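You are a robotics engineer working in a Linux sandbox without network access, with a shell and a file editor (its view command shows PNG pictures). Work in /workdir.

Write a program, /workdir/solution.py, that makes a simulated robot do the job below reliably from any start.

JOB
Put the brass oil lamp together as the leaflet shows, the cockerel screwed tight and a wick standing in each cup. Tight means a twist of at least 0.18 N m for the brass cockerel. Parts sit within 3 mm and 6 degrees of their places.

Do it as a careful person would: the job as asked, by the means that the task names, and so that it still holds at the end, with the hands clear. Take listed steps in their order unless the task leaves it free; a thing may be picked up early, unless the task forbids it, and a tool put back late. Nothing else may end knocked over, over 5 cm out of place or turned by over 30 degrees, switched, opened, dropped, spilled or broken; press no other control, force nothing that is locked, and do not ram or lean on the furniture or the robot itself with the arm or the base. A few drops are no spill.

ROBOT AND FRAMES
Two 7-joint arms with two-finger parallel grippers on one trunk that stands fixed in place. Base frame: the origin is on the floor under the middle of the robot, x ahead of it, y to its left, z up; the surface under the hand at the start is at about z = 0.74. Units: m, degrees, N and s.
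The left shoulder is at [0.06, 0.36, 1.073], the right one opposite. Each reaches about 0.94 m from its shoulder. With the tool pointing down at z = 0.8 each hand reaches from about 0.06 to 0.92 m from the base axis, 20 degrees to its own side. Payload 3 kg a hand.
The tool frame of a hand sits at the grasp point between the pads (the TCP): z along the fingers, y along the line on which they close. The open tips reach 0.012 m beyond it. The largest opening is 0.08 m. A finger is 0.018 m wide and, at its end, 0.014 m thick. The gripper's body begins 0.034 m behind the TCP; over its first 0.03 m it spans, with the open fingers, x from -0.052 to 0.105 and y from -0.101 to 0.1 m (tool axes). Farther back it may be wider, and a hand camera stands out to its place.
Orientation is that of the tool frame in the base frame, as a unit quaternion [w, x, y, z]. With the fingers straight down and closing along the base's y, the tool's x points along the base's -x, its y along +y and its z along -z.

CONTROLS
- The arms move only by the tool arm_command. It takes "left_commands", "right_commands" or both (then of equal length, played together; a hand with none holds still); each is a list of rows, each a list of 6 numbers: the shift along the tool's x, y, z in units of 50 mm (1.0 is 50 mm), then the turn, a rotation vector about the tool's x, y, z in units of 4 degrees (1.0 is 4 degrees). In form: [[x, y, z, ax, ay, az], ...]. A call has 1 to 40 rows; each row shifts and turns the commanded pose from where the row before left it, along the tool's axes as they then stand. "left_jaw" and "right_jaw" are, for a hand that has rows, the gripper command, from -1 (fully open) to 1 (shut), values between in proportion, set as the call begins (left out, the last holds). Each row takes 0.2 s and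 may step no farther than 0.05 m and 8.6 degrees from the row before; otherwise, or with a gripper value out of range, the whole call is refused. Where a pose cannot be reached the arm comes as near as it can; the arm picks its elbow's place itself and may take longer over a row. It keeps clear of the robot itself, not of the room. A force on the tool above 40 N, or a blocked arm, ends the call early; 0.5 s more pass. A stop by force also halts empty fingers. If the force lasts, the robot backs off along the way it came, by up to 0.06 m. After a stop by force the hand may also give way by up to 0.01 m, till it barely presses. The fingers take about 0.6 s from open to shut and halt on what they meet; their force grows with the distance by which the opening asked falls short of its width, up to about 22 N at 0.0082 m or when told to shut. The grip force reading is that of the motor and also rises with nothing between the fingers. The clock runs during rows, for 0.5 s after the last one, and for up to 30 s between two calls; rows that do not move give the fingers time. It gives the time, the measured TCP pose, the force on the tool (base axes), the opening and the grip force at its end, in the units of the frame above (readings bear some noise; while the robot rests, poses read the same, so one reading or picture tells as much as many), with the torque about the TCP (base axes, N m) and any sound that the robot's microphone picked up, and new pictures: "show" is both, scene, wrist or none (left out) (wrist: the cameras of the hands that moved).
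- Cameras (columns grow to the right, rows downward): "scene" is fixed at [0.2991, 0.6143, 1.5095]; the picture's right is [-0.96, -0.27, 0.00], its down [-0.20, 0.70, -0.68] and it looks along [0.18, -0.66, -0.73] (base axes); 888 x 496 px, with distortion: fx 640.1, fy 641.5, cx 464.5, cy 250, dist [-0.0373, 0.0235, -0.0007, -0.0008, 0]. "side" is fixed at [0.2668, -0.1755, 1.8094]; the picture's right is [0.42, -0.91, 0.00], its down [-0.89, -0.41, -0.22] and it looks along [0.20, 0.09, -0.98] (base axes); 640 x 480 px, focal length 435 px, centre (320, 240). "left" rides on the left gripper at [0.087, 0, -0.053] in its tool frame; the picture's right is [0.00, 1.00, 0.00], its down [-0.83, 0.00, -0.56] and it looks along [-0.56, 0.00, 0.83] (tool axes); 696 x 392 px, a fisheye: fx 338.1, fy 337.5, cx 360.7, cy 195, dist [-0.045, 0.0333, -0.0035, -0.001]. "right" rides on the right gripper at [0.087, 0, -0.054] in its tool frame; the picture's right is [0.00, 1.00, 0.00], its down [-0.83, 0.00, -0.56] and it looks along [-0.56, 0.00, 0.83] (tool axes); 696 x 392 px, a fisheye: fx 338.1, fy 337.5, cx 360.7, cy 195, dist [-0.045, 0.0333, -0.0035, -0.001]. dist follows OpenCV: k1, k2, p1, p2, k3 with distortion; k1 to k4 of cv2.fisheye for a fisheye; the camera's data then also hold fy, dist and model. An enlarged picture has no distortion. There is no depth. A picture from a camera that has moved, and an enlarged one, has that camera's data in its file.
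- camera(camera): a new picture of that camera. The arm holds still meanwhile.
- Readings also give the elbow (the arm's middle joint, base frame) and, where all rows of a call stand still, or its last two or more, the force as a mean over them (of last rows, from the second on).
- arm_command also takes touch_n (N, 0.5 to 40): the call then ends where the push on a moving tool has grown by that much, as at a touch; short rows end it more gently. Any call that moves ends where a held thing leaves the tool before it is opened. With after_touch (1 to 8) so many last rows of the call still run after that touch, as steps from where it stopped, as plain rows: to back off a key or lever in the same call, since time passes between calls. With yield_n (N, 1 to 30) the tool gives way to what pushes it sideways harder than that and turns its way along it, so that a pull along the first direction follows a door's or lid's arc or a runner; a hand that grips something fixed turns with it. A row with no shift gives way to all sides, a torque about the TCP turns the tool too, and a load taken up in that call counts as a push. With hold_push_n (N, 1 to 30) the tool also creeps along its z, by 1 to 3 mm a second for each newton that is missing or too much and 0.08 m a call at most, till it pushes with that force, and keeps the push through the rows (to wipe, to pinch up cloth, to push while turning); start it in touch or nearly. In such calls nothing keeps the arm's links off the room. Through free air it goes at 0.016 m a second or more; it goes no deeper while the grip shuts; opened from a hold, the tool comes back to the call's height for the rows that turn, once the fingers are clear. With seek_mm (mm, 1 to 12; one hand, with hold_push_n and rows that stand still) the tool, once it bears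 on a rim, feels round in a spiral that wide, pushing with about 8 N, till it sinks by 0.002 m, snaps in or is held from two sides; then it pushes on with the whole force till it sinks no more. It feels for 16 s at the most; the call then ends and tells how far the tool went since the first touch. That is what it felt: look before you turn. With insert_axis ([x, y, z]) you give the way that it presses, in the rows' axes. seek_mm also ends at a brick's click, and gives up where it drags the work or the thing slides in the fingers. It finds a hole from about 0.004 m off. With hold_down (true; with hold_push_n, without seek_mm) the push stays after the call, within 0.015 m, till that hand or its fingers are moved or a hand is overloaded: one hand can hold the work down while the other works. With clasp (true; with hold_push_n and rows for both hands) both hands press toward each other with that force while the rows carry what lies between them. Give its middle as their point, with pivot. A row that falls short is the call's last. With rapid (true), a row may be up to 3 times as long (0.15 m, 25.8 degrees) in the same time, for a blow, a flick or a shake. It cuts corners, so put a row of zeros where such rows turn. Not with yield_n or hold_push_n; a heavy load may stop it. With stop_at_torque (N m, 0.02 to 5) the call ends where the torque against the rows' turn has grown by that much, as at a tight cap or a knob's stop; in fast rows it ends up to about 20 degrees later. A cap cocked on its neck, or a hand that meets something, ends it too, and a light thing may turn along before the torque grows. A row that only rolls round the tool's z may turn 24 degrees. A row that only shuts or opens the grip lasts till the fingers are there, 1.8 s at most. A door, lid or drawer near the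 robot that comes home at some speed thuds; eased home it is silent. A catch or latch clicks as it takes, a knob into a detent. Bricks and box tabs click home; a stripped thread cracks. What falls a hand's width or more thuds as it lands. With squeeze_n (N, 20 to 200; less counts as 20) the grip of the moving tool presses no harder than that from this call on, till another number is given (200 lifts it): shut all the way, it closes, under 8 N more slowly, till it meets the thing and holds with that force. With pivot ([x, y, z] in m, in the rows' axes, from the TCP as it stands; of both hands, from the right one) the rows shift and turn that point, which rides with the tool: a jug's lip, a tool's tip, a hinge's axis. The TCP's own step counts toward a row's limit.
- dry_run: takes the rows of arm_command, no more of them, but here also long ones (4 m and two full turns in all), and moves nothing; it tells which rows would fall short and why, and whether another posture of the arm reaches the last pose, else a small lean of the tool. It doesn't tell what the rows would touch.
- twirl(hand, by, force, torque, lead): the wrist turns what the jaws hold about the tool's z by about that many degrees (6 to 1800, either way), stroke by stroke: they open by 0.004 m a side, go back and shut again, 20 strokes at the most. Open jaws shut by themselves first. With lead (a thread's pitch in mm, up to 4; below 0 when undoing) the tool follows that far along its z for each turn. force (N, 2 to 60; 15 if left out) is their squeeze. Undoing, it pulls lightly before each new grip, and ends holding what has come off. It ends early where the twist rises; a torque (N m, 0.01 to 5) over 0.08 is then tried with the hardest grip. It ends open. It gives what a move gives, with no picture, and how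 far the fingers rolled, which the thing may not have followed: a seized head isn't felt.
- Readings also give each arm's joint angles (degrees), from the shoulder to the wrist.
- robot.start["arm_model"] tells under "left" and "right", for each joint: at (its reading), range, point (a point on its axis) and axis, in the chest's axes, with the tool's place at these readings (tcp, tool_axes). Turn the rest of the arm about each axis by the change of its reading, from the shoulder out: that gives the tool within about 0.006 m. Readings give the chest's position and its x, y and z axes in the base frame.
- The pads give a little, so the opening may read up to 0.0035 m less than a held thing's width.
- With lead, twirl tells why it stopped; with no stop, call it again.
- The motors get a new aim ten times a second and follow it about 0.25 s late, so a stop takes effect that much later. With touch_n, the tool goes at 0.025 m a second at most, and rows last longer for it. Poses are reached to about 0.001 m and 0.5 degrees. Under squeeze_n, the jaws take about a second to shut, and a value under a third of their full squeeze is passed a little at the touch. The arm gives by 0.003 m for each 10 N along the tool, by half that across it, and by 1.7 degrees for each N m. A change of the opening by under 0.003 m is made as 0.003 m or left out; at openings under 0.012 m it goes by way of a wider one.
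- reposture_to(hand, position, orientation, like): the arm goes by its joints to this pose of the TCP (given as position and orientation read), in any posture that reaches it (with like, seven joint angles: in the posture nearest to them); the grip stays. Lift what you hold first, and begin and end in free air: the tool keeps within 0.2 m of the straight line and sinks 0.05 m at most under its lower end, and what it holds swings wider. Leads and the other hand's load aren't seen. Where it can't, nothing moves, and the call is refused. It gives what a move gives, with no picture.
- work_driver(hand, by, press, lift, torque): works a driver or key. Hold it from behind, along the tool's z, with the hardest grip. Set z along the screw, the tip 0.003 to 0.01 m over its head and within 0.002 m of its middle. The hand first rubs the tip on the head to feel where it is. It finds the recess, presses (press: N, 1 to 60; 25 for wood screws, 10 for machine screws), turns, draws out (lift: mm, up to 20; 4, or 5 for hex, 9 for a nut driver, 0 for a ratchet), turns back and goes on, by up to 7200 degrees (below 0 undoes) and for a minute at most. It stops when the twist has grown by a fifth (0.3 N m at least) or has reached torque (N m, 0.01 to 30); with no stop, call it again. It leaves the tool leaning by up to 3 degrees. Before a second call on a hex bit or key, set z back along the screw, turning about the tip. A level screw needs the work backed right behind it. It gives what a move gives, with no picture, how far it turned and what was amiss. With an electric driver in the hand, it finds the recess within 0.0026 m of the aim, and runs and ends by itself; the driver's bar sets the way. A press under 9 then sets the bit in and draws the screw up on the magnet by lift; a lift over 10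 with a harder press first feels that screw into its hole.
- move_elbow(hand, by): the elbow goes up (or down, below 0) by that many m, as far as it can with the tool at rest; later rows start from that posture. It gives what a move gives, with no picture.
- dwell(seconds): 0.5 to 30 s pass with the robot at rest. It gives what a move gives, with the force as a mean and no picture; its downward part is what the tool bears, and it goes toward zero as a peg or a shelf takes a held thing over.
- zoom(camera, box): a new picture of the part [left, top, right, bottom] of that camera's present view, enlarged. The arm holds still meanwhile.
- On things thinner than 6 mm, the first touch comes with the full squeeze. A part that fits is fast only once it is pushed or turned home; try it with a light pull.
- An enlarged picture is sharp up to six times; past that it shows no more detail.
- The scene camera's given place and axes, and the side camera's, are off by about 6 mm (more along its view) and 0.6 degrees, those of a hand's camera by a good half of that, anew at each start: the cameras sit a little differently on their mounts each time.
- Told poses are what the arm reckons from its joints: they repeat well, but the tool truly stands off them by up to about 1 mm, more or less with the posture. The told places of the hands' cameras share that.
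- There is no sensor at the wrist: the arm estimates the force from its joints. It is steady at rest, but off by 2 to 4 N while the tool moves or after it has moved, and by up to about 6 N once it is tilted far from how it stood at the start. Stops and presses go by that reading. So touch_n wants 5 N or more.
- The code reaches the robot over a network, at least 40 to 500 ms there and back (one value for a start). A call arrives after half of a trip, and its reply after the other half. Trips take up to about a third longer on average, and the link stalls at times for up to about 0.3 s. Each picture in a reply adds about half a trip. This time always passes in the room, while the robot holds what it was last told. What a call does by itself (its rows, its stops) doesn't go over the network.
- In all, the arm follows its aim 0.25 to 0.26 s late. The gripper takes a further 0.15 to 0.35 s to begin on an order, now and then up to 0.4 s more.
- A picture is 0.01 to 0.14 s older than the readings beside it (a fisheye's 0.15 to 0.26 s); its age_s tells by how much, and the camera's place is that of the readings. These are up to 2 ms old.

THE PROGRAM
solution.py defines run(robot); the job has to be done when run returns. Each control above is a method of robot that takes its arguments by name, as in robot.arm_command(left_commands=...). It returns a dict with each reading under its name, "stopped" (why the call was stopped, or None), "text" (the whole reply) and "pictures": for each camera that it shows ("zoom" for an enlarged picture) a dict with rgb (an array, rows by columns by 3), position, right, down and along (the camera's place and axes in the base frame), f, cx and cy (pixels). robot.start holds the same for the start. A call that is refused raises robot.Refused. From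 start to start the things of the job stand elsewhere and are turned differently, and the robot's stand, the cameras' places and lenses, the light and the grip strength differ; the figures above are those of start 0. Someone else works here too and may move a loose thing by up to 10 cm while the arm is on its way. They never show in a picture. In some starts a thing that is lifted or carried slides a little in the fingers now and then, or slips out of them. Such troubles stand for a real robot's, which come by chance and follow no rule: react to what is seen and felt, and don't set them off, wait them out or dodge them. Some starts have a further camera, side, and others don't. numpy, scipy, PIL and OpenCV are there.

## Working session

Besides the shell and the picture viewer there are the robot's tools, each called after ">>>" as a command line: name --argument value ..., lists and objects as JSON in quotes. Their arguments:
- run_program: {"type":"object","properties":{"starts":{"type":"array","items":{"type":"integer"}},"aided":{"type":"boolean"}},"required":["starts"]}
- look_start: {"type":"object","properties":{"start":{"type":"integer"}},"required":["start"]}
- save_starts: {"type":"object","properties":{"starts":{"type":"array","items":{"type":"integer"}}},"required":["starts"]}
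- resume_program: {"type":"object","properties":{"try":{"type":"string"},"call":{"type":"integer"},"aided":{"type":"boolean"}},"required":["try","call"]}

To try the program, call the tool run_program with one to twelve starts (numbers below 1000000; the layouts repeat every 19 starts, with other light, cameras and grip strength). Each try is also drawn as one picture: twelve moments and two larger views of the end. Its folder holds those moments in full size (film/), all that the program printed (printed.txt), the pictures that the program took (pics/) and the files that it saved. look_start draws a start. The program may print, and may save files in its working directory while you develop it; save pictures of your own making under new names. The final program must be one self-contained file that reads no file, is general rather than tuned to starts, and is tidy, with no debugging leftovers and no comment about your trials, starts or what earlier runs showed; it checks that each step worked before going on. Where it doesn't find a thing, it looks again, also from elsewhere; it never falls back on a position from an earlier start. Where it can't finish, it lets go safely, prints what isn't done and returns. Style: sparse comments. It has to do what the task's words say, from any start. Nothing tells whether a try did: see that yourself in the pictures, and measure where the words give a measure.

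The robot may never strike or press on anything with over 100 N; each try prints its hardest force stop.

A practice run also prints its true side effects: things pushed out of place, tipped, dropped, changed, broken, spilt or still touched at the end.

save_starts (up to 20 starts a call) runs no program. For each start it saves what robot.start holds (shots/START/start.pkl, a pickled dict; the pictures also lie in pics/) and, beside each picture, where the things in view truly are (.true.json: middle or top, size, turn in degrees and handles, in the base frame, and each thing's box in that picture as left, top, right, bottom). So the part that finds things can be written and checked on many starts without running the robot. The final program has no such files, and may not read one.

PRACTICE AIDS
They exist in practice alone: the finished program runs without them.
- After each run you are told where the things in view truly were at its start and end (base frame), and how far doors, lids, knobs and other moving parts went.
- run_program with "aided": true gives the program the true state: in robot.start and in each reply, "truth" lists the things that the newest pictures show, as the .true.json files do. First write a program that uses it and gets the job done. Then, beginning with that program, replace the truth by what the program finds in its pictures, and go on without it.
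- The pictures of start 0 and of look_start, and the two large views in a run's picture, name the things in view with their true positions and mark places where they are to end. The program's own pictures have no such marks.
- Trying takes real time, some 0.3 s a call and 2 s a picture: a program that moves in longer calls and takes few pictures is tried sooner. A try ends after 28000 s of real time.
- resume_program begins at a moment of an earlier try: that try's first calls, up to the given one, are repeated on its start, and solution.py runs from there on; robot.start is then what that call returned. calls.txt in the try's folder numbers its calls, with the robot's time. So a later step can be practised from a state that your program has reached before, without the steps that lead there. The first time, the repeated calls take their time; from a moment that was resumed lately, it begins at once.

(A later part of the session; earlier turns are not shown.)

```bash
cd /workdir && cat src/i_handling.py src/j_job.py
```

```text
# ---------------------------------------------------------------- taking and setting down

PITCH, THREAD = 0.00125, 0.0076
STOP_TORQUE, FIRM_TORQUE, TIGHT_TORQUE, PRIED = 0.32, 0.5, 0.27, 0.0015


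def seated(tool, held, point):
    """The tool moved so that what it holds stands upright at the point."""
    if lean(tool @ held) > 3:
        tool = twist([0, 0, 0, *unit(np.cross((tool @ held)[:3, 2], UP)) * np.radians(lean(tool @ held))]) @ tool
    return shifted(tool, point - (tool @ held)[:3, 3])


class Handler:
    def __init__(self, arms, bench):
        self.arms, self.bench, self.planner = arms, bench, bench.planner
        self.slack = []  # torque readings while the cockerel still turns freely

    def grasp(self, hand, part, tool):
        arms, top = self.arms, corners_of(part.shape)[:, 2].max()
        above = shifted(tool, np.clip(top + 0.003 - lowest(tool), 0.015, 0.04) * UP)
        arms.go(hand, above)
        if not self.bench.still_there(hand, part):
            raise Setback(f"the {part.kind} has moved")
        if not arms.reach(hand, above, tool):
            raise Setback(f"something is in the way of the {part.kind}")
        arms.jaws(hand, 0)
        if abs(arms.gap(hand) - hold_on(part)[1]) > 0.003:
            raise Setback(f"the fingers did not close on the {part.kind}")

    def release(self, hand):
        arms = self.arms
        arms.jaws(hand, arms.gap(hand) + 0.018)
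        arms.loads.pop(hand, None)
        arms.go(hand, *approach(arms.tool(hand))[::-1])

    def take(self, way):
        """Lifts the part; False if it stands so far from the plan that it needs a new one."""
        arms, hand, part = self.arms, way.hand, way.source.part
        arms.travel(hand, approach(way.take)[0], opening_for(part))
        seen = self.bench.sight_loose(hand, part)
        turn = wrap(bearing((inv(part.pose) @ seen.pose)[:, 0]), 360 if part.lying else SYMMETRY.get(part.kind, 360))
        tool = frame(seen.pose[:3, 3], z=turn) @ shifted(way.take, -part.pose[:3, 3])
        as_planned = alike(seen.rest, part.rest, 0.002, 4) and abs(turn) < 25
        part.pose, part.rest = seen.pose, seen.rest
        ease, planned_ease = (self.planner.ease(hand, way.source, pose) for pose in (tool, way.take))
        if not as_planned or ease < 0.5 * planned_ease:
            return False
        self.grasp(hand, part, tool)
        arms.loads[hand] = Part(part.kind, inv(arms.tool(hand)) @ part.pose @ part.rest)
        self.bench.loose.remove(part)
        arms.go(hand, *approach(tool)[::-1])
        self.check_grip(hand)
        return True

    def check_grip(self, hand):
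        if self.arms.gap(hand) < 0.002:
            raise Setback(f"the {self.arms.loads[hand].kind} has slipped out")

    def sight_load(self, hand):
        """Sees how far the load has slid down between the pads, or else swung or twisted; False if it cannot tell."""
        self.check_grip(hand)
        arms, load = self.arms, self.arms.loads[hand]
        view = arms.zoom(hand, placed(load.shape, arms.tool(hand)), 0.01)
        tool, shape = arms.tool(hand), SHAPES[load.kind]
        screens = placed(fingers(arms.gap(hand)), tool)
        slid, score = locate(view, shape, lambda x: shifted(tool @ frame((0, x[1], 0)) @ load.pose, x[0] * UP),
                             (0.005, 0.001), [np.arange(-0.014, 0.003, 0.001), span(0.001, 0.001)], screens)
        fits = [locate(view, shape, lambda x: tool @ frame((x[0], x[3], x[1]), y=x[2]) @ inv(tool) @ slid,
                       (0.005, 0.005, 8, 0.001), [span(0.007, 0.001)] * 2 + [span(18, 3)], screens)]
        if max(score, fits[0][1]) < 0.55:
            fits.append(locate(view, shape, lambda x: tool @ frame(x[:2:-1], z=x[0], y=x[1], x=x[2]) @ load.pose,
                               [8] * 3 + [0.005] * 3, [span(15, 3)] * 3 + [np.arange(0, 0.012, 0.003)], screens, 1.5))
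        other, other_score = max(fits, key=lambda fit: fit[1])
        if max(score, other_score) < SEEN:
            return False
        # A small shift along the line of sight is within the camera's error.
        moved = other_score > score + 0.15 and (score < 0.3 or not alike(slid, other, 0.0035, 3.5))
        load.pose = inv(tool) @ (other if moved else slid)
        return True

    def lower(self, hand, tool, clear, within, seek=False):
        """Straight down to the pose from that high over it; with `seek` it feels for the hole at a touch."""
        arms, above, kind = self.arms, shifted(tool, clear * UP), self.arms.loads[hand].kind
        arms.go(hand, above)
        arrived = arms.reach(hand, above, tool, within=within)
        if not arrived and seek:
            arms.play({hand: [STILL]}, hold_push_n=8, seek_mm=4, insert_axis=(-UP @ arms.tool(hand)[:3, :3]).tolist())
            left = arms.tool(hand)[2, 3] - tool[2, 3]
            arrived = left < within or arms.reach(hand, shifted(arms.tool(hand), -left * UP), within=within)
        self.check_grip(hand)
        if not arrived:
            arms.go(hand, shifted(arms.tool(hand), (above - arms.tool(hand))[2, 3] * UP))
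            raise Setback(f"the {kind} does not go down")

    def stand(self, hand, leave):
        """Lowers the load on the table and lets go."""
        arms, load = self.arms, self.arms.loads[hand]
        arms.travel(hand, approach(leave)[0])
        planned = lean(leave @ load.pose)
        self.sight_load(hand)
        if lean(leave @ load.pose) > max(planned + 6, 12):
            raise Setback(f"the {load.kind} has swung in the fingers")
        bottom = min(corners_of(placed(load.shape, leave))[:, 2].min(), lowest(leave) - 0.001)
        self.lower(hand, shifted(leave, (TABLE + 0.0005 - bottom) * UP), 0.025, 0.02)
        pose = arms.tool(hand) @ load.pose
        self.release(hand)
        upright = Part(load.kind, frame((*pose[:2, 3], TABLE), z=bearing(pose[:, 0])))
        self.bench.loose.append(upright if lean(pose) < RIGHTS_ITSELF else lying_at(load.kind, pose))

    def fit(self, hand, goal, leave):
        """Puts the load in its place on the lamp."""
        arms, bench, load = self.arms, self.bench, self.arms.loads[hand]
        arms.travel(hand, approach(leave)[0])
        if not self.sight_load(hand):
            raise Setback(f"the {load.kind} has shifted in the fingers")
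        point = bench.seat(hand, goal) + 0.0005 * UP
        if goal.place == COCKEREL:
            point[2] = TABLE + STACK["cockerel"] + THREAD
        tool = seated(leave, load.pose, point)
        if load.kind in STACK:
            tool[2, 3] = max(tool[2, 3], ROD_GRIP_FLOOR)
        if self.planner.ease(hand, goal, tool) < 0.3 * self.planner.ease(hand, goal, leave):
            raise Setback(f"the {load.kind} hangs too far askew")
        if load.kind in STACK:
            self.lower(hand, tool, ROD_TIP + 0.004 - (tool @ load.pose)[2, 3], 0.002, seek=True)
        else:
            self.lower(hand, tool, 0.015, 0.007 if load.kind == "cup" else 0.003)
        bench.lamp.fitted.add(goal.place)
        if goal.place == COCKEREL:
            bench.lamp.tight, bench.lamp.thread_left = False, THREAD
            del arms.loads[hand]
            self.screw(hand, Posture(hand, leave).yaw, 1)
        self.release(hand)
        bench.confirm(hand, goal.place)

    def centre_wick(self, hand, place, leave):
        """Lifts a wick that stands off the middle of its cup, and sets it right."""
        arms, bench = self.arms, self.bench
        planned = bench.lamp.part(place).pose
        arms.travel(hand, approach(leave)[0], opening_for(bench.lamp.part(place)))
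        bench.judge(place, None)
        wick = bench.examine(hand, place)
        if wick is None:
            raise Setback("the wick is not as it was seen")
        take, leave = (shifted(leave, (part.pose - planned)[:3, 3]) for part in (wick, bench.lamp.part(place)))
        self.grasp(hand, wick, take)
        arms.go(hand, shifted(take, 0.003 * UP))
        arms.reach(hand, shifted(leave, 0.003 * UP), shifted(leave, 0.0005 * UP))
        self.release(hand)
        bench.confirm(hand, place)

    def screw_on(self, hand, place, leave):
        """Takes the cockerel on the rod anew, after a fresh look, for some more turns."""
        arms, bench, first_yaw = self.arms, self.bench, Posture(hand, leave).yaw
        arms.travel(hand, approach(leave)[0], 0.07)
        if not (bench.judge(place, bench.examine(hand, place)) and bench.fit_lamp(hand, 0.005, AS_IT_IS)):
            raise Setback("the cockerel is not as it was seen")
        yaw = first_yaw + 4 - (first_yaw + 4 - bearing(bench.lamp.part(place).pose[:, 0])) % 180
        arms.go(hand, *approach(self.on_cockerel(yaw)))
        if not arms.reach(hand, self.on_cockerel(yaw)):
            raise Setback("something is in the way of the cockerel")
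        arms.jaws(hand, 0)
        self.screw(hand, first_yaw, 6)
        self.release(hand)
        bench.confirm(hand, place)
        if bench.lamp.tight:
            bench.sight_lamp()

    def on_cockerel(self, yaw):
        return tool_at(self.bench.lamp.part(COCKEREL).pose[:3, 3] + HOLD["cockerel"][0] * UP, yaw)

    def screw(self, hand, first_yaw, strokes):
        """Up to that many half turns about the rod, with a new grip for each."""
        arms, lamp = self.arms, self.bench.lamp
        for stroke in range(strokes):
            if stroke:
                regrip = self.on_cockerel(yaw_of(arms.tool(hand)) + 180)
                arms.jaws(hand, 0.07)
                arms.play({hand: [[0, 0, 0, 0, 0, -5]] * 9})
                arms.go(hand, regrip)
                arms.jaws(hand, 0)
            if abs(arms.gap(hand) - HOLD["cockerel"][1]) > 0.004:
                raise Setback("the fingers lost the cockerel")
            options = {"hold_push_n": 5} if stroke == 0 or lamp.thread_left > THREAD - PITCH else {}
            for _ in range(6):
                left = Posture(hand, arms.tool(hand)).yaw - first_yaw + 180
                if left < 8:
                    break
                pace = 8 if lamp.thread_left > PITCH * 0.75 else 4
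                if self.turn(hand, left, pace, stop_at_torque=STOP_TORQUE, **options):
                    self.slack.append(arms.torque(hand))
                elif self.tighten(hand):
                    # The reading drifts; its drop as the jaws open is the twist that they passed on.
                    twisting = arms.torque(hand)
                    arms.jaws(hand, 0.03)
                    lamp.tight, lamp.thread_left = twisting - arms.torque(hand) > TIGHT_TORQUE, 0.0
                    return
        if lamp.thread_left < -1.5 * THREAD:
            lamp.thread_left = THREAD
            raise Setback("the cockerel does not come tight")

    def turn(self, hand, degrees, pace, **options):
        arms, lamp = self.arms, self.bench.lamp
        start, axis = arms.tool(hand), lamp.pose[:3, 3]
        poses = [frame(axis - turn / 360 * PITCH * UP, z=-turn) @ shifted(start, -axis)
                 for turn in np.linspace(0, degrees, int(np.ceil(degrees / pace)) + 1)]
        through = arms.play({hand: rows_through(poses)}, **options)
        lamp.thread_left -= (Posture(hand, start).yaw - Posture(hand, arms.tool(hand)).yaw) / 360 * PITCH
        return through

    def tighten(self, hand):
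        """Turns on in small steps; True once the twist is well over the slack one, or pries the jaws apart."""
        arms, slack = self.arms, np.median(self.slack or [0.15])
        for _ in range(10):
            if not self.turn(hand, 2.5, 1.25):
                raise Setback(arms.now["stopped"])
            if arms.torque(hand) - slack > FIRM_TORQUE or arms.gap(hand) > HOLD["cockerel"][1] + PRIED:
                return True
        return False

    def move_foot(self, hand, take, spot):
        """Carries the foot by its rod, just clear of the table."""
        arms, bench = self.arms, self.bench
        planned = bench.lamp.pose[:3, 3].copy()
        arms.travel(hand, approach(take)[0], opening_for(bench.lamp.part(FOOT)))
        if not bench.fit_lamp(hand, 0.008, AS_IT_IS):
            raise Setback("the foot has moved")
        take, leave = shifted(take, bench.lamp.pose[:3, 3] - planned), shifted(take, spot - planned)
        self.grasp(hand, bench.lamp.part(FOOT), take)
        arms.go(hand, shifted(take, 0.012 * UP))
        arrived = arms.reach(hand, shifted(leave, 0.008 * UP), within=0.005, touch=15)
        arms.reach(hand, shifted(arms.tool(hand), (take - arms.tool(hand))[2, 3] * UP))
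        bench.lamp.pose[:2, 3] += (arms.tool(hand) - take)[:2, 3]
        self.release(hand)
        if not (arrived and bench.fit_lamp(hand, 0.008, AS_IT_IS)):
            raise Setback("the foot did not get to its place")

    def draw_out(self, hand, source, take, shift):
        """Pinches a loose part anyhow and draws it along, just clear of the table."""
        arms, part = self.arms, source.part
        arms.travel(hand, approach(take)[0], source.opening)
        take = shifted(take, (self.bench.sight_loose(hand, part).pose - part.pose)[:3, 3])
        arms.go(hand, approach(take)[1])
        if not arms.reach(hand, take):
            raise Setback(f"something is in the way of the {part.kind}")
        arms.jaws(hand, 0)
        arms.reach(hand, shifted(take, 0.003 * UP), shifted(take, shift + 0.002 * UP))
        part.pose[:2, 3] += (arms.tool(hand) - take)[:2, 3]
        arms.jaws(hand, source.opening)
        arms.go(hand, *approach(arms.tool(hand))[::-1])

    def withdraw(self):
        """Opens hands that carry nothing, brings both up and points their fingers down."""
        arms = self.arms
        for hand in HANDS:
            if hand in arms.loads:
                arms.play({hand: [STILL] * 4}, 0)
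            if arms.gap(hand) < 0.002:
                arms.loads.pop(hand, None)
            if hand not in arms.loads and arms.gap(hand) < 0.065:
                arms.jaws(hand, arms.gap(hand) + 0.014)
            if arms.tool(hand)[2, 3] < LOOKOUT - 0.005:
                hover, above = approach(arms.tool(hand))
                arms.play({hand: arms.rows(hand, [above, hover, overhead(hand, hover)])})
            high = arms.tool(hand)
            if high[2, 3] > LOOKOUT - 0.02 and lean(high @ FLIP) > 26:
                arms.play({hand: arms.rows(hand, [tool_at(high[:3, 3], yaw_of(high))])})
            if not arms.reaches(hand, [PARKED[hand]]):
                arms.unwind(hand)


# ---------------------------------------------------------------- the job

MOST_STEPS, MOST_SETBACKS = 120, 20


class Job:
    def __init__(self, robot):
        self.arms = Arms(robot)
        self.bench = Bench(self.arms)
        self.planner = self.bench.planner
        self.handler = Handler(self.arms, self.bench)
        self.surveyed, self.sited, self.set_aside = False, False, False
        self.tried, self.setbacks, self.upset = None, 0, False

    def station(self, part, lamp_shape, without=(), yaws=None):
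        others = [piece for other in self.bench.loose if other not in (part, *without) for piece in other.shape]
< truncated lines 289-292 >
...any_grips(part)))

    def goals(self, kind, lamp):
        return [station_on(lamp, place, self.planner.room) for place in range(len(PLACES))
                if PLACES[place][0] == kind and place not in lamp.fitted]

    def free_spots(self, part, site):
        """Points of the table where the part could stand, away from the lamp's way to its site; the best come first."""
        planner, spots = self.planner, []
        here, there = self.bench.lamp.pose[:3, 3], site.pose[:3, 3]
        for spot in planner.spots(part.radius + 0.02, 0.03):
            room = min(off_line(spot, here, there)[0] - 0.11, planner.clearance(spot, spot) - 0.03,
                       *[norm(spot - p.pose[:3, 3]) - p.radius - 0.06 * p.fallen
                         for p in self.bench.loose if p is not part])
            if room - part.radius > 0.02:
                spots.append((norm(spot[:2] - (0.45, 0)) - 2 * min(room - part.radius, 0.05), spot))
        return [spot for _, spot in sorted(spots, key=lambda pair: pair[0])]

    def resting(self, part, spot, rest=UPRIGHT, yaws=ALL_ROUND):
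        return self.station(Part(part.kind, frame(spot), rest), self.bench.lamp.shape(), [part], yaws)

    def way_aside(self, part, site):
        """A way to a spot from which the part can later be fitted, with the lesser ease of the two moves."""
        if part.fallen:
            return self.way_up(part, site)
        source, goals, grips = self.station(part, self.bench.lamp.shape()), self.goals(part.kind, site), any_grips(part)
        limit = min(max(self.planner.access(source, grips)), 0.8)
        standing_then = site.finished() if part.kind not in ("bulbous stem", "crown") else site.shape()
        best = None
        for spot in self.free_spots(part, site)[:40 * (limit > 0)]:
            later = self.station(Part(part.kind, frame(spot)), standing_then, [part], ALL_ROUND)
            onward = [way for goal in goals if (way := self.planner.way(later, goal, FITTING_GRIPS[part.kind]))]
            if not onward:
                continue
            flat = [yaw_of(onward[0].take) + turn for turn in (0, 180, -15, 165, 15, 195)]
            goal = self.resting(part, spot, yaws=flat if part.kind == "cockerel" else ALL_ROUND)
            if way := self.planner.way(source, goal, grips):
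                eases = [step.ease for step in onward]
                way.ease = min(way.ease, (max(eases) + sum(eases) / len(goals)) / 2)
                best = way if best is None or way.ease > best.ease else best
                if best.ease >= limit:
                    break
        return best

    def way_up(self, part, site):
        """A way that stands a fallen part up or turns it well over; failing that, one to where there is room for it."""
        planner, source, grips = self.planner, self.station(part, self.bench.lamp.shape()), any_grips(part)
        turning = [(grip, rest) for grip in grips
                   if lean(rest := most_upright(part.kind, grip)) < max(RIGHTS_ITSELF, lean(part.rest) - 78)]
        spots = self.free_spots(part, site)[:25]
        for grip, rest in turning:
            for spot in spots if max(planner.access(source, [grip])) > 0.25 else []:
                way = planner.way(source, self.resting(part, spot, rest), [grip])
                if way and way.ease > 0.4:
                    return way
        for spot in spots if turning else []:
            later = self.resting(part, spot, part.rest)
            yaws = [yaw for yaw in ALL_ROUND
                    if any(planner.ease(hand, later, later.tool(turning[0][0], yaw), 0.6) for hand in HANDS)]
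            way = yaws and planner.way(source, self.resting(part, spot, part.rest, yaws), grips)
            if way:
                return way

    def within_reach(self, hand, station, tool):
        sweep = [tool @ frame(z=turn) for turn in range(60, station.sweep + 1, 60)]
        self.arms.make_way(hand)
        if self.arms.reaches(hand, [approach(tool)[0], tool, *sweep]):
            return True
        self.planner.barred.append((hand, tool))
        return False

    def follow(self, way):
        """Carries a part along the way; False if the plan has to be made again first."""
        if not all(self.within_reach(way.hand, *end) for end in ((way.source, way.take), (way.goal, way.leave))):
            return False
        self.tried = way.hand, way.take
        if not self.handler.take(way):
            return False
        self.tried = way.hand, way.leave
        if way.goal.place is None:
            self.handler.stand(way.hand, way.leave)
        else:
            self.handler.fit(way.hand, way.goal, way.leave)
        self.tried = None
        self.surveyed &= not way.source.part.fallen
        return True

    def site_at(self, spot, wanted, leaving):
        """The lamp at the spot, if it can be built there and its rod leaves the parts near it within reach."""
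        site = self.planner.lamp_at(spot, wanted)
        near = [p for p in self.bench.loose if p not in leaving and norm(p.pose[:3, 3] - spot) < 0.22]
        if site and all(self.access(p, site.shape(), leaving) >= min(wanted, 0.7 * self.access(p, [])) for p in near):
            return site

    def choose_site(self):
        """Leaves the foot where it is if the lamp can be built there, else clears a way and moves it."""
        bench, planner = self.bench, self.planner
        here = bench.lamp.pose[:3, 3].copy()
        site = self.site_at(here, 0.3, [])
        if site:
            bench.lamp.pose[:3, :3], self.sited = site.pose[:3, :3], True
            return

        def in_way(spot):
            return [part for part in bench.loose
                    if off_line(part.pose[:3, 3], here, spot)[0] < RADIUS["foot"] + part.radius + 0.012]

        spots = [spot for spot in planner.spots(0.08, 0.03)
                 if planner.clearance(spot, spot) > 0.17 and planner.clearance(here, spot) > 0.07
                 and max(norm((spot - shoulder)[:2]) for shoulder in SHOULDER.values()) < 0.74 and spot[0] > 0.4]
        for spot in sorted(spots, key=lambda s: norm(s - here) + sum(0.05 + p.radius for p in in_way(s)))[:25]:
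            site = self.site_at(spot, 0.55, in_way(spot))
            grip = site and self.foot_grip(spot)
            if grip and all(self.access(p, bench.lamp.shape()) for p in in_way(spot)):
                for part in in_way(spot):
                    self.clear_away(part, site)
                self.tried = grip
                self.handler.move_foot(*grip, spot)
                bench.lamp.pose[:3, :3], self.sited = site.pose[:3, :3], True
                return
        site = planner.lamp_at(here, LEAST_EASE)
        if site is None:
            raise Setback("there is no room to build the lamp")
        bench.lamp.pose[:3, :3], self.sited = site.pose[:3, :3], True

    def foot_grip(self, spot):
        foot = self.bench.lamp.part(FOOT)
        source, goal = self.station(foot, []), self.station(Part("foot", frame(spot)), [])
        grips = []
        for hand, grip in itertools.product(HANDS, FITTING_GRIPS["foot"]):
            ease, take = self.planner.stance(hand, source, grip)
            if ease:
                leave = shifted(take, spot - foot.pose[:3, 3])
                grips.append((min(ease, self.planner.ease(hand, goal, leave)), hand, take))
        ease, *grip = max(grips, key=lambda entry: entry[0], default=(0,))
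        return grip if ease > FAIR_EASE else None

    def clear_away(self, part, site):
        for _ in range(6):
            way = self.way_aside(part, site)
            if way is None:
                break
            if self.follow(way):
                return
        raise Setback(f"the {part.kind} cannot be moved out of the way")

    def make_room(self):
        """Moves the parts that the crown would put out of reach."""
        lamp = self.bench.lamp
        for part in [p for p in self.bench.loose if p.kind != "crown" and apart(p.pose, lamp.pose) < 0.25]:
            later = self.access(part, lamp.finished())
            if later < FAIR_EASE and (way := self.way_aside(part, lamp)) and way.ease > 1.3 * later:
                self.clear_away(part, lamp)
        self.set_aside = True

    def fit_next(self):
        lamp = self.bench.lamp
        kind = PLACES[lamp.open_places()[0]][0]
        parts = [part for part in self.bench.loose if part.kind == kind]
        if not parts:
            raise Setback(f"no {kind} is in sight")
        sources = [self.station(part, lamp.shape()) for part in parts if not part.fallen]
        way = sources and self.planner.best_way(sources, self.goals(kind, lamp))
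        for part in parts:
            if not way or way.ease < FAIR_EASE:
                detour = self.way_aside(part, lamp)
                way = detour if detour and (not way or detour.ease > 1.5 * way.ease) else way
        if way:
            self.follow(way)
        elif not any(self.unblock(part) or self.draw_out(part) for part in parts):
            self.planner.barred.clear()
            raise Setback(f"no hand can bring the {kind} to its place")

    def unblock(self, part):
        """Takes away a neighbour that keeps the hands off the part; False if that would not help."""
        lamp = self.bench.lamp
        near = [p for p in self.bench.loose if p is not part and apart(p.pose, part.pose) < 0.13
                and sum(p.kind == other.kind and overlap(p, other) for other in self.bench.doubted) < 2]
        if self.access(part, lamp.shape(), near) < self.access(part, lamp.shape()) + 0.2:
            return False
        for other in sorted(near, key=lambda p: apart(p.pose, part.pose) - self.access(part, lamp.shape(), [p])):
            if way := self.way_aside(other, lamp):
                self.follow(way)
                return True
        return False

    def draw_out(self, part):
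        """Draws a part that no proper grip gets at into the open; False if that cannot be done."""
        planner, source = self.planner, self.station(part, self.bench.lamp.shape())
        source.opening = min(2 * part.radius + 0.016, 0.08)
        tools = [(hand, source.tool(grip, 0)) for grip in rough_grips(part, source.opening) for hand in HANDS]
        tools = sorted(tools, key=lambda pair: -planner.ease(pair[0], source, pair[1], LEAST_EASE))[:6]
        shifts = [spot - part.pose[:3, 3] for spot in self.free_spots(part, self.bench.lamp)]
        for shift in sorted((shift for shift in shifts if norm(shift) > 0.04), key=norm)[:20]:
            for hand, take in tools:
                clear = all(planner.ease(hand, source, shifted(take, share * shift), LEAST_EASE)
                            for share in np.linspace(0, 1, 6))
                if clear and self.within_reach(hand, source, take):
                    self.tried, self.surveyed, self.setbacks = (hand, take), False, self.setbacks + 1
                    self.handler.draw_out(hand, source, take, shift)
                    return True
        return False

    def work_on(self, place, action):
        """Brings the hand that suits best to bear on a part that is on the lamp."""
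        goal = station_on(self.bench.lamp, place, self.planner.room)
        grips = FITTING_GRIPS[goal.part.kind]
        ease, tool, hand = max(((*self.planner.stance(hand, goal, grip), hand) for grip in grips for hand in HANDS),
                               key=lambda stance: stance[0])
        if not ease:
            self.planner.barred.clear()
            raise Setback(f"no hand can get at the {goal.part.kind}")
        if self.within_reach(hand, goal, tool):
            self.tried = hand, tool
            action(hand, place, tool)
            self.tried = None

    def set_down(self, hand):
        """Stands what the hand carries on a free spot of the table."""
        load = self.arms.loads[hand]
        grip, part = inv(load.pose), Part(load.kind, frame())
        rest = most_upright(load.kind, grip)
        for wanted, spot in itertools.product((FAIR_EASE, 0), self.free_spots(part, self.bench.lamp)):
            goal = self.resting(part, spot, rest)
            ease, leave = self.planner.stance(hand, goal, grip)
            if ease > wanted and self.within_reach(hand, goal, leave):
                self.tried = hand, leave
                return self.handler.stand(hand, leave)
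        self.planner.barred.clear()
        raise Setback(f"there is no room to set the {load.kind} down")

    def inspect(self):
        """Looks the finished lamp over from above; False if a wick needs setting right."""
        bench = self.bench
        hand = next(bench.tour(bench.lamp.pose[:3, 3] + 0.12 * UP, (32, 20)))
        for place in sorted(bench.lamp.fitted)[:-len(RINGS) - 1:-1]:
            bench.confirm(hand, place)
        return not bench.lamp.off_centre

    def take_stock(self):
        self.bench.take_stock()
        self.surveyed = True
        if CROWN not in self.bench.lamp.fitted:
            self.sited = self.set_aside = False

    def advance(self):
        """Does the next thing; True once the lamp is finished and checked."""
        lamp = self.bench.lamp
        if self.arms.loads:
            self.set_down(*self.arms.loads)
        elif not self.surveyed:
            self.take_stock()
        elif not self.sited:
            self.choose_site()
        elif lamp.open_places() == [CROWN] and not self.set_aside:
            self.make_room()
        elif COCKEREL in lamp.fitted and not lamp.tight:
            self.work_on(COCKEREL, self.handler.screw_on)
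        elif lamp.off_centre:
            self.work_on(min(lamp.off_centre), self.handler.centre_wick)
        elif lamp.open_places():
            self.fit_next()
        else:
            return self.inspect()
        return False

    def retire(self):
        if self.arms.loads:
            self.set_down(*self.arms.loads)
        for hand in HANDS:
            self.arms.park(hand)
        return True

    def attempt(self, step):
        """The step's result, or None at a setback, from which the hands draw back before the next step."""
        upset, self.upset, self.tried = self.upset, False, None
        try:
            if upset:
                self.handler.withdraw()
            return step()
        except Exception as setback:
            print(f"Setback: {setback}.")
            self.planner.barred += [self.tried] * bool(self.tried)
            self.surveyed, self.upset, self.setbacks = False, True, self.setbacks + 1


def run(robot):
    job, done = Job(robot), False
    for _ in range(MOST_STEPS):
        done = job.attempt(job.advance)
        if done or job.setbacks >= MOST_SETBACKS:
            break
    for _ in range(5):
        if job.attempt(job.retire):
            break
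    if not done:
        lamp = job.bench.lamp
        left = [kind for place, (kind, _) in enumerate(PLACES) if place not in lamp.fitted]
        print("Not done:", ", ".join(left + ["tightening"] * (not lamp.tight)) or "the last check")
```

```bash
cd /workdir && cat dev/zfree2.py; cat dev/ed.py; cat dev/tail.py; cat dev/mk.sh dev/build.sh
```

```text
from show import *
import re
def along(run,FF,n,e,which):
    F=[F for F in FF if F[0]==n][0]; view,shape,pose,scr=unpack(run,F); true=pose[:3,3]-e
    ray=unit(view.pose[:3,2]*[1,1,0]); row=[]
    for sz in (1e-5,.001,.003):
        T,s=locate(view,shape,lambda x:shifted(pose,x),(.01,.01,sz),[[0]],scr); row.append(((T[:3,3]-true)@ray*1000,s))
    return row
def cases(run):
    FF=fits(run); res=[]; st=None
    for l in open(f'/workdir/runs/{run}/log.txt'):
        m=re.search(r' take (cup|wick) .* place (\d+)',l)
        if m: st=[m[1]]; continue
        if ' take ' in l or 'SETBACK' in l: st=None
        if not st: continue
        m=re.match(r'\[(\d+) .* fit (cup|wick|crown) s=(\S+) d.* err\(([-\d. ]+)\) tilt(\d)\b',l)
        if not m: continue
        e=np.array(m[4].split(),float)/1000; e[2]=0
        if len(st)==1 and m[2]==st[0]: st.append((int(m[1]),e))
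        elif len(st)==2 and m[2]=={'cup':'crown','wick':'cup'}[st[0]] and int(m[1])>st[1][0]:
            if norm(e)<.008 and norm(st[1][1])<.008: res.append((st[0],along(run,FF,*st[1],0),along(run,FF,int(m[1]),e,0)))
            st=None
    return res
if __name__=='__main__':
    from multiprocessing import Pool
    runs=[f.split('/')[-1] for f in sorted(glob.glob('/workdir/runs/018_*')+glob.glob('/workdir/runs/021_*'))]
    with Pool(2) as P: R=sum(P.map(cases,runs),[])
    for k in ('cup','wick'):
        A=np.array([r[1] for r in R if r[0]==k]);B=np.array([r[2] for r in R if r[0]==k]); print(k,len(A),'place scores min',B[:,:,1].min(0).round(2),'along mean',B[:,:,0].mean(0).round(2),'sd',B[:,:,0].std(0).round(2))
        for i,j in ((0,0),(2,0),(1,1),(2,1),(2,2)):
            d=B[:,j,0]-A[:,i,0]; print('  ',i,j,'mean %.2f sd %.2f max %.1f'%(d.mean(),d.std(),abs(d).max()))
def sub(p,*pairs):
    p='/workdir/'+p; s=open(p).read()
    for a,b in pairs:
        if isinstance(a,tuple):
            i=s.index(a[0]); j=s.index(a[1],i) if a[1] else len(s); s=s[:i]+b+s[j:]
        else:
            assert a in s,(p,a); s=s.replace(a,b)
    open(p,'w').write(s)


# ================================================================ DEV ONLY
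import time as _time, pickle as _pickle, traceback as _tb, sys as _sys
_LOG = open('log.txt', 'w'); _S = {'n': 0, 't': 0, 'truth': [], 'fits': [], 'known': [], 'set': [], 'job': None}
_NAME = {'lamp foot': 'foot', 'five-armed crown': 'crown', 'brass cockerel': 'cockerel', 'oil cup': 'cup', 'cotton wick': 'wick', 'bulbous stem': 'bulbous stem', 'ribbed stem': 'ribbed stem'}
def _log(*a): print(f"[{_S['n']} {_S['t']:.0f}s]", *a, file=_LOG, flush=True)
def _mm(v): return '(' + ' '.join('%.1f' % (x * 1000) for x in v) + ')'
def _p(T): return '(%.3f %.3f %.3f y%.0f t%.0f)' % (*T[:3, 3], yaw_of(T), np.degrees(np.arcsin(T[2, 0])))
def _near(kind, at):
    c = [t for t in _S['truth'] if _NAME.get(t['name']) == kind]
    if not c: return ''
    def base(t):
        p = np.array([*t['centre'][:2], t['foot_top_z'][0]])
        return p - 0.0065 * toward(t['yaw'] + 90) if kind == 'crown' else p
    t = min(c, key=lambda t: norm(base(t) - at))
    return f"err{_mm(at - base(t))} tilt{t['tilt']}"
class _Proxy:
    def __init__(s, r): s.r = r; s.start = r.start; s.Refused = r.Refused
    def __getattr__(s, name):
        def call(**kw):
            _S['n'] += 1
            out = getattr(s.r, name)(**kw)
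            _S['t'] = out.get('time', _S['t'])
            if name == 'move_elbow': _log('   elbow', kw['hand'], out[kw['hand'] + '_elbow'], out['stopped'] or '')
            if out.get('truth') and out.get('pictures'):
                _S['truth'] = out['truth']
                for t in out['truth']:
                    if t['name'] in _NAME and not any(k['name'] == t['name'] and norm(np.subtract(k['centre'], t['centre'])) < 0.003 and abs(k['tilt'] - t['tilt']) < 4 for k in _S['known']):
                        _S['known'].append(t)
                        if _S['n'] > 14 and (t['foot_top_z'][0] < 0.75 or (t['tilt'] > 4 and t['centre'][2] < 1.0)): _log('   TRUTH new', t['name'], t['centre'], 'tilt', t['tilt'], t['foot_top_z'])
            if name == 'arm_command':
                o = {k: v for k, v in kw.items() if 'commands' not in k and 'jaw' not in k}
                h = 'left' if 'left_commands' in kw else 'right'
                snd = [(k, v) for k, v in out.items() if 'sound' in k or 'hear' in k or 'micro' in k]
                if 'insert_axis' in o: del o['insert_axis']
                if out['stopped'] or 'seek_mm' in o or 'stop_at_torque' in o or snd:
                    _log('   arm', h, o, out[h + '_position'], 'F', out[h + '_ft_force'], 'Mz', out[h + '_moment'][2], 'gap', out[h + '_finger_gap'], (out['stopped'] or '').split('): ')[-1][:40], snd or '', [l for l in out['text'].split('\n') if 'seek' in l or 'felt' in l] if 'seek_mm' in o else '')
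            if name == 'dry_run' and 'fall short' in out['text']: _log('   dry', out['text'][:200])
            return out
        return call
def _kind(shape): return next((k for k, v in SHAPES.items() if len(v) == len(shape) and v[0][0] is shape[0][0]), 'lamp')
_locate = locate
def locate(view, shape, pose_of, spread, search, screens=(), blur_mm=0.8):
    pose, score = _locate(view, shape, pose_of, spread, search, screens, blur_mm)
    kind = _kind(shape)
    _S['fits'].append((_S['n'], kind, score, pose, pose_of(np.zeros(len(spread))), view.mount.copy(), [(_PIECES.index(p) if p in _PIECES else None, T) for p, T in screens], [(_PIECES.index(p), T) for p, T in shape]))
    return pose, score
_PIECES = list({id(p): p for v in SHAPES.values() for p, _ in v}.values())
_standing = standing
def standing(view, shape, pose, reach, screens=(), headings=None):
    t0 = _time.process_time(); out, score = _standing(view, shape, pose, reach, screens, headings)
    kind = _kind(shape)
    _log(f"   fit {kind}{'' if lean(shape[0][1]) < 1 else '/%.0f' % lean(shape[0][1])} s={score:.2f} d{_mm((out - pose)[:2, 3])} turn {bearing((inv(pose) @ out)[:, 0]):.1f}", _near('foot' if kind == 'lamp' else kind, out[:3, 3]), '%.1fs' % (_time.process_time() - t0))
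    return out, score
def _wrap(cls, name, before=None, after=None):
    f = getattr(cls, name); static = isinstance(cls.__dict__[name], staticmethod)
    def g(*a, **k):
        if before: _log(name, before(*a, **k))
        t0 = _time.process_time(); out = f(*a, **k)
        if after: _log('  ', name, '->', after(out, *a, **k), '%.1fs' % (_time.process_time() - t0))
        return out
    setattr(cls, name, staticmethod(g) if static else g)
_wrap(Handler, 'take', lambda s, w: f"{w.source.part.kind} {w.hand} ease {w.ease:.2f} {_p(w.take)} -> place {w.goal.place} {_p(w.leave)}")
_wrap(Handler, 'grasp', None, lambda o, s, h, k, T: f"gap {s.arms.gap(h)} off{_mm((s.arms.tool(h) - T)[:3, 3])} grip {s.arms.now[h + '_grip_force']}")
_cl = Handler.sight_load
def _sight_load(s, h):
    l = s.arms.loads[h]; p0 = l.pose.copy(); n = len(_S['fits']); o = _cl(s, h); T = s.arms.tool(h)
    _log('   load', l.kind, o, f"took d{_mm((l.pose - p0)[:3, 3])} sw {mismatch(l.pose, p0)[1]:.1f} {_near(l.kind, (T @ l.pose)[:3, 3])}", *[f"| s={F[2]:.2f} d{_mm((inv(T) @ F[3] - p0)[:3, 3])} sw {mismatch(inv(T) @ F[3], p0)[1]:.1f}" for F in _S['fits'][n:]])
    return o
Handler.sight_load = _sight_load
_tu = Handler.turn
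def _turn(s, h, deg, per, **o):
    out = _tu(s, h, deg, per, **o)
    if not o: _S.setdefault('steps', []).append('%.2f/%.1f' % (s.arms.torque(h), s.arms.gap(h) * 1000))
    return out
Handler.turn = _turn
_ts = Bench.take_stock
def _take_stock(s):
    _ts(s)
    if not _S.get('dumped'): _S['dumped'] = 1; _pickle.dump((s.lamp.pose, [(p.kind, p.pose) for p in s.loose], vars(s.planner.room)), open('state.pkl', 'wb'))
Bench.take_stock = _take_stock
_in = Job.inspect
def _inspect(s):
    o = _in(s)
    if o:
        h = max(HANDS, key=lambda h: apart(s.arms.tool(h), PARKED[h])); s.arms.look(h); T = [t for t in _S['truth'] if t['name'] in _NAME]
        c = np.array(next((t['centre'] for t in T if t['name'] == 'brass cockerel'), [0, 0, 0])); f = np.array(next((t['centre'] for t in T if t['name'] == 'lamp foot'), s.bench.lamp.pose[:3, 3]))
        cups = [t for t in T if t['name'] == 'oil cup']; wicks = [t for t in T if t['name'] == 'cotton wick']
        _log('END', *[f"{t['name'][-4:]} z{t['foot_top_z'][0]} t{t['tilt']}" for t in T if t not in cups + wicks],
             '| cups', *[f"r{norm((t['centre'] - f)[:2]) * 1000:.0f} z{t['foot_top_z'][0]} t{t['tilt']}," for t in cups],
             '| wicks', *[f"d{min([norm(np.subtract(t['centre'], k['centre'])[:2]) for k in cups] or [0]) * 1000:.1f} z{t['foot_top_z'][0]} t{t['tilt']}," for t in wicks])
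    return o
Job.inspect = _inspect
_wrap(Bench, 'still_there', None, lambda o, s, h, p: f"{p.kind} s={_S['fits'][-1][2]:.2f} d{_mm(((inv(s.arms.tool(h)) @ (_S['fits'][-1][3] - p.pose)))[:3, 3])}")
_wrap(Handler, 'lower', None, lambda o, s, h, T, *a, **k: f"off{_mm((s.arms.tool(h) - T)[:3, 3])} F {s.arms.now[h + '_ft_force']} gap {s.arms.gap(h)}")
_wrap(Handler, 'tighten', None, lambda o, s, h: f"{o} slack {np.median(s.slack or [9]):.2f} left {s.bench.lamp.thread_left * 1000:.2f} " + ' '.join(_S.pop('steps')))
_ja = Arms.jaws
def _jaws(s, h, gap):
    before, g = s.torque(h), s.gap(h); _ja(s, h, gap)
    if gap and 0.007 < g < 0.016: _log('   opened', h, 'Mz %.2f -> %.2f' % (before, s.torque(h)), 'F', s.now[h + '_ft_force'])
Arms.jaws = _jaws
_wrap(Handler, 'centre_wick', lambda s, h, p, T: f"{h} {p} {_p(T)}")
_wrap(Handler, 'screw_on', lambda s, h, p, T: f"{h} {p} {_p(T)}")
_wrap(Handler, 'move_foot', lambda s, h, T, spot: f"{h} {_p(T)} -> {spot}")
_wrap(Bench, 'calibrate', None, lambda o, s, h: f"{h} {_mm(s.arms.mount[h][:3])} {np.degrees(s.arms.mount[h][3:]).round(2)} " + _near('foot', s.lamp.pose[:3, 3]))
_wrap(Bench, 'find_loose', None, lambda o, s, ov: f"missing {s.missing()} " + ' '.join(f"{p.kind[:3]}{'/%.0f' % lean(p.rest) if p.fallen else ''}:{p.strength:.2f}({p.pose[0, 3]:.3f},{p.pose[1, 3]:.3f})" for p in s.loose))
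_wrap(Bench, 'examine', None, lambda o, s, h, p: f"{p} {o and round(apart(o.pose, s.lamp.part(p).pose) * 1000, 1)}")
_wrap(Job, 'site_at', None, lambda o, s, spot, w, l: f"{spot.round(3)} {o and round(bearing(o.pose[:, 0]))}")
_wrap(Job, 'way_aside', None, lambda o, s, p, site: f"{p.kind} {p.pose[:2, 3].round(3)} {o and (round(o.ease, 2), o.goal.part.pose[:2, 3].round(2))}")
_wrap(Planner, 'best_way', None, lambda o, *a: o and round(o.ease, 2))
_wrap(Job, 'inspect', None, lambda o, s: _S.update(done=o) or o)
_wrap(Bench, 'close_look', None, lambda o, s, h, p, r: f"{p.kind} r{r} from {p.strength:.2f}/{lean(p.rest):.0f} ({p.pose[0, 3]:.3f},{p.pose[1, 3]:.3f}) " + (f"{o.strength:.2f}/{lean(o.rest):.0f} " if o else 'None ') + _near(p.kind, (o or p).pose[:3, 3]))
_wrap(Job, 'unblock', None, lambda o, s, p: f"{p.kind} {o}")
_wrap(Job, 'draw_out', None, lambda o, s, p: f"{p.kind} {o}")
_wrap(Handler, 'draw_out', lambda s, h, src, T, shift: f"{h} {_p(T)} {_mm(shift)}")
_wrap(Handler, 'stand', None, lambda o, s, h, T: f"{s.bench.loose[-1].pose[:2, 3].round(3)}")
_DROP = {}
_tk = Handler.take
def _take(s, way):
    ok = _tk(s, way); kind = way.source.part.kind
    if 'rng' not in _S: _S['rng'] = np.random.default_rng(int(abs(s.bench.lamp.pose[0, 3]) * 1e7))
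    rng = _S['rng']
    if ok and way.goal.place is not None and (kind, way.goal.place) not in _S.setdefault('dropped', []) and rng.random() < _DROP.get(kind, 0):
        _S['dropped'].append((kind, way.goal.place)); a, h = s.arms, way.hand
        T = shifted(a.tool(h), rng.uniform(-.04, .02) * UP)
        if kind != 'crown': T = tool_at(T[:3, 3], yaw_of(T), rng.uniform(-20, 30))
        a.play({h: a.rows(h, [T])})
        a.play({h: a.rows(h, [shifted(a.tool(h), .04 * UP)])}, 0.07); a.loads.pop(h)
        _log('DROPPED', kind, _p(T)); s.arms.play({h: [STILL] * 10}); raise Setback('dev drop ' + kind)
    return ok
Handler.take = _take
_gr = Handler.grasp
def _grasp(s, h, p, T):
    try: _gr(s, h, p, T)
    except Setback: _log('   grasp failed gap', s.arms.gap(h), 'off' + _mm((s.arms.tool(h) - T)[:3, 3]), 'low %.1f' % ((lowest(s.arms.tool(h)) - TABLE) * 1000)); raise
Handler.grasp = _grasp
def _init(s, *a):
    Exception.__init__(s, *a); _log('SETBACK', *a); _S['set'] += [a[0][:60]] * ('dev drop' not in a[0])
    if len(_S['set']) > _MAX_SETBACKS: raise SystemExit('too many setbacks')
Setback.__init__ = _init
_MAX_SETBACKS = 7
_at = Job.attempt
def _attempt(s, step):
    def g():
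        try: return step()
        except Setback: raise
        except Exception:
            _log('BUG', _tb.format_exc()[-900:]); _S['set'].append('bug')
            if len(_S['set']) > _MAX_SETBACKS: raise SystemExit('too many setbacks')
            raise
    return _at(s, g)
Job.attempt = _attempt
_wrap(Arms, 'unwind', lambda s, h: f"{h} {_p(s.tool(h))} {s.now[h + '_joint angles']}")
_run = run
def run(robot):
    try:
        _run(_Proxy(robot))
    except BaseException:
        _log(_tb.format_exc()[-900:]); print(_tb.format_exc()[-60:])
    _pickle.dump(_S['fits'], open('fits.pkl', 'wb'))
    print('DONE' if _S.get('done') else 'FAILED', _S['n'], 'calls', _S['t'], 's')
cd /workdir; sh dev/build.sh; cat dev/lamp.py dev/tail.py > solution.py; python3 -c "import ast;ast.parse(open('solution.py').read())"; python3 -m pyflakes dev/lamp.py 2>/dev/null
cd /workdir; cat src/[a-z]_*.py > ${1:-dev/lamp.py}
```

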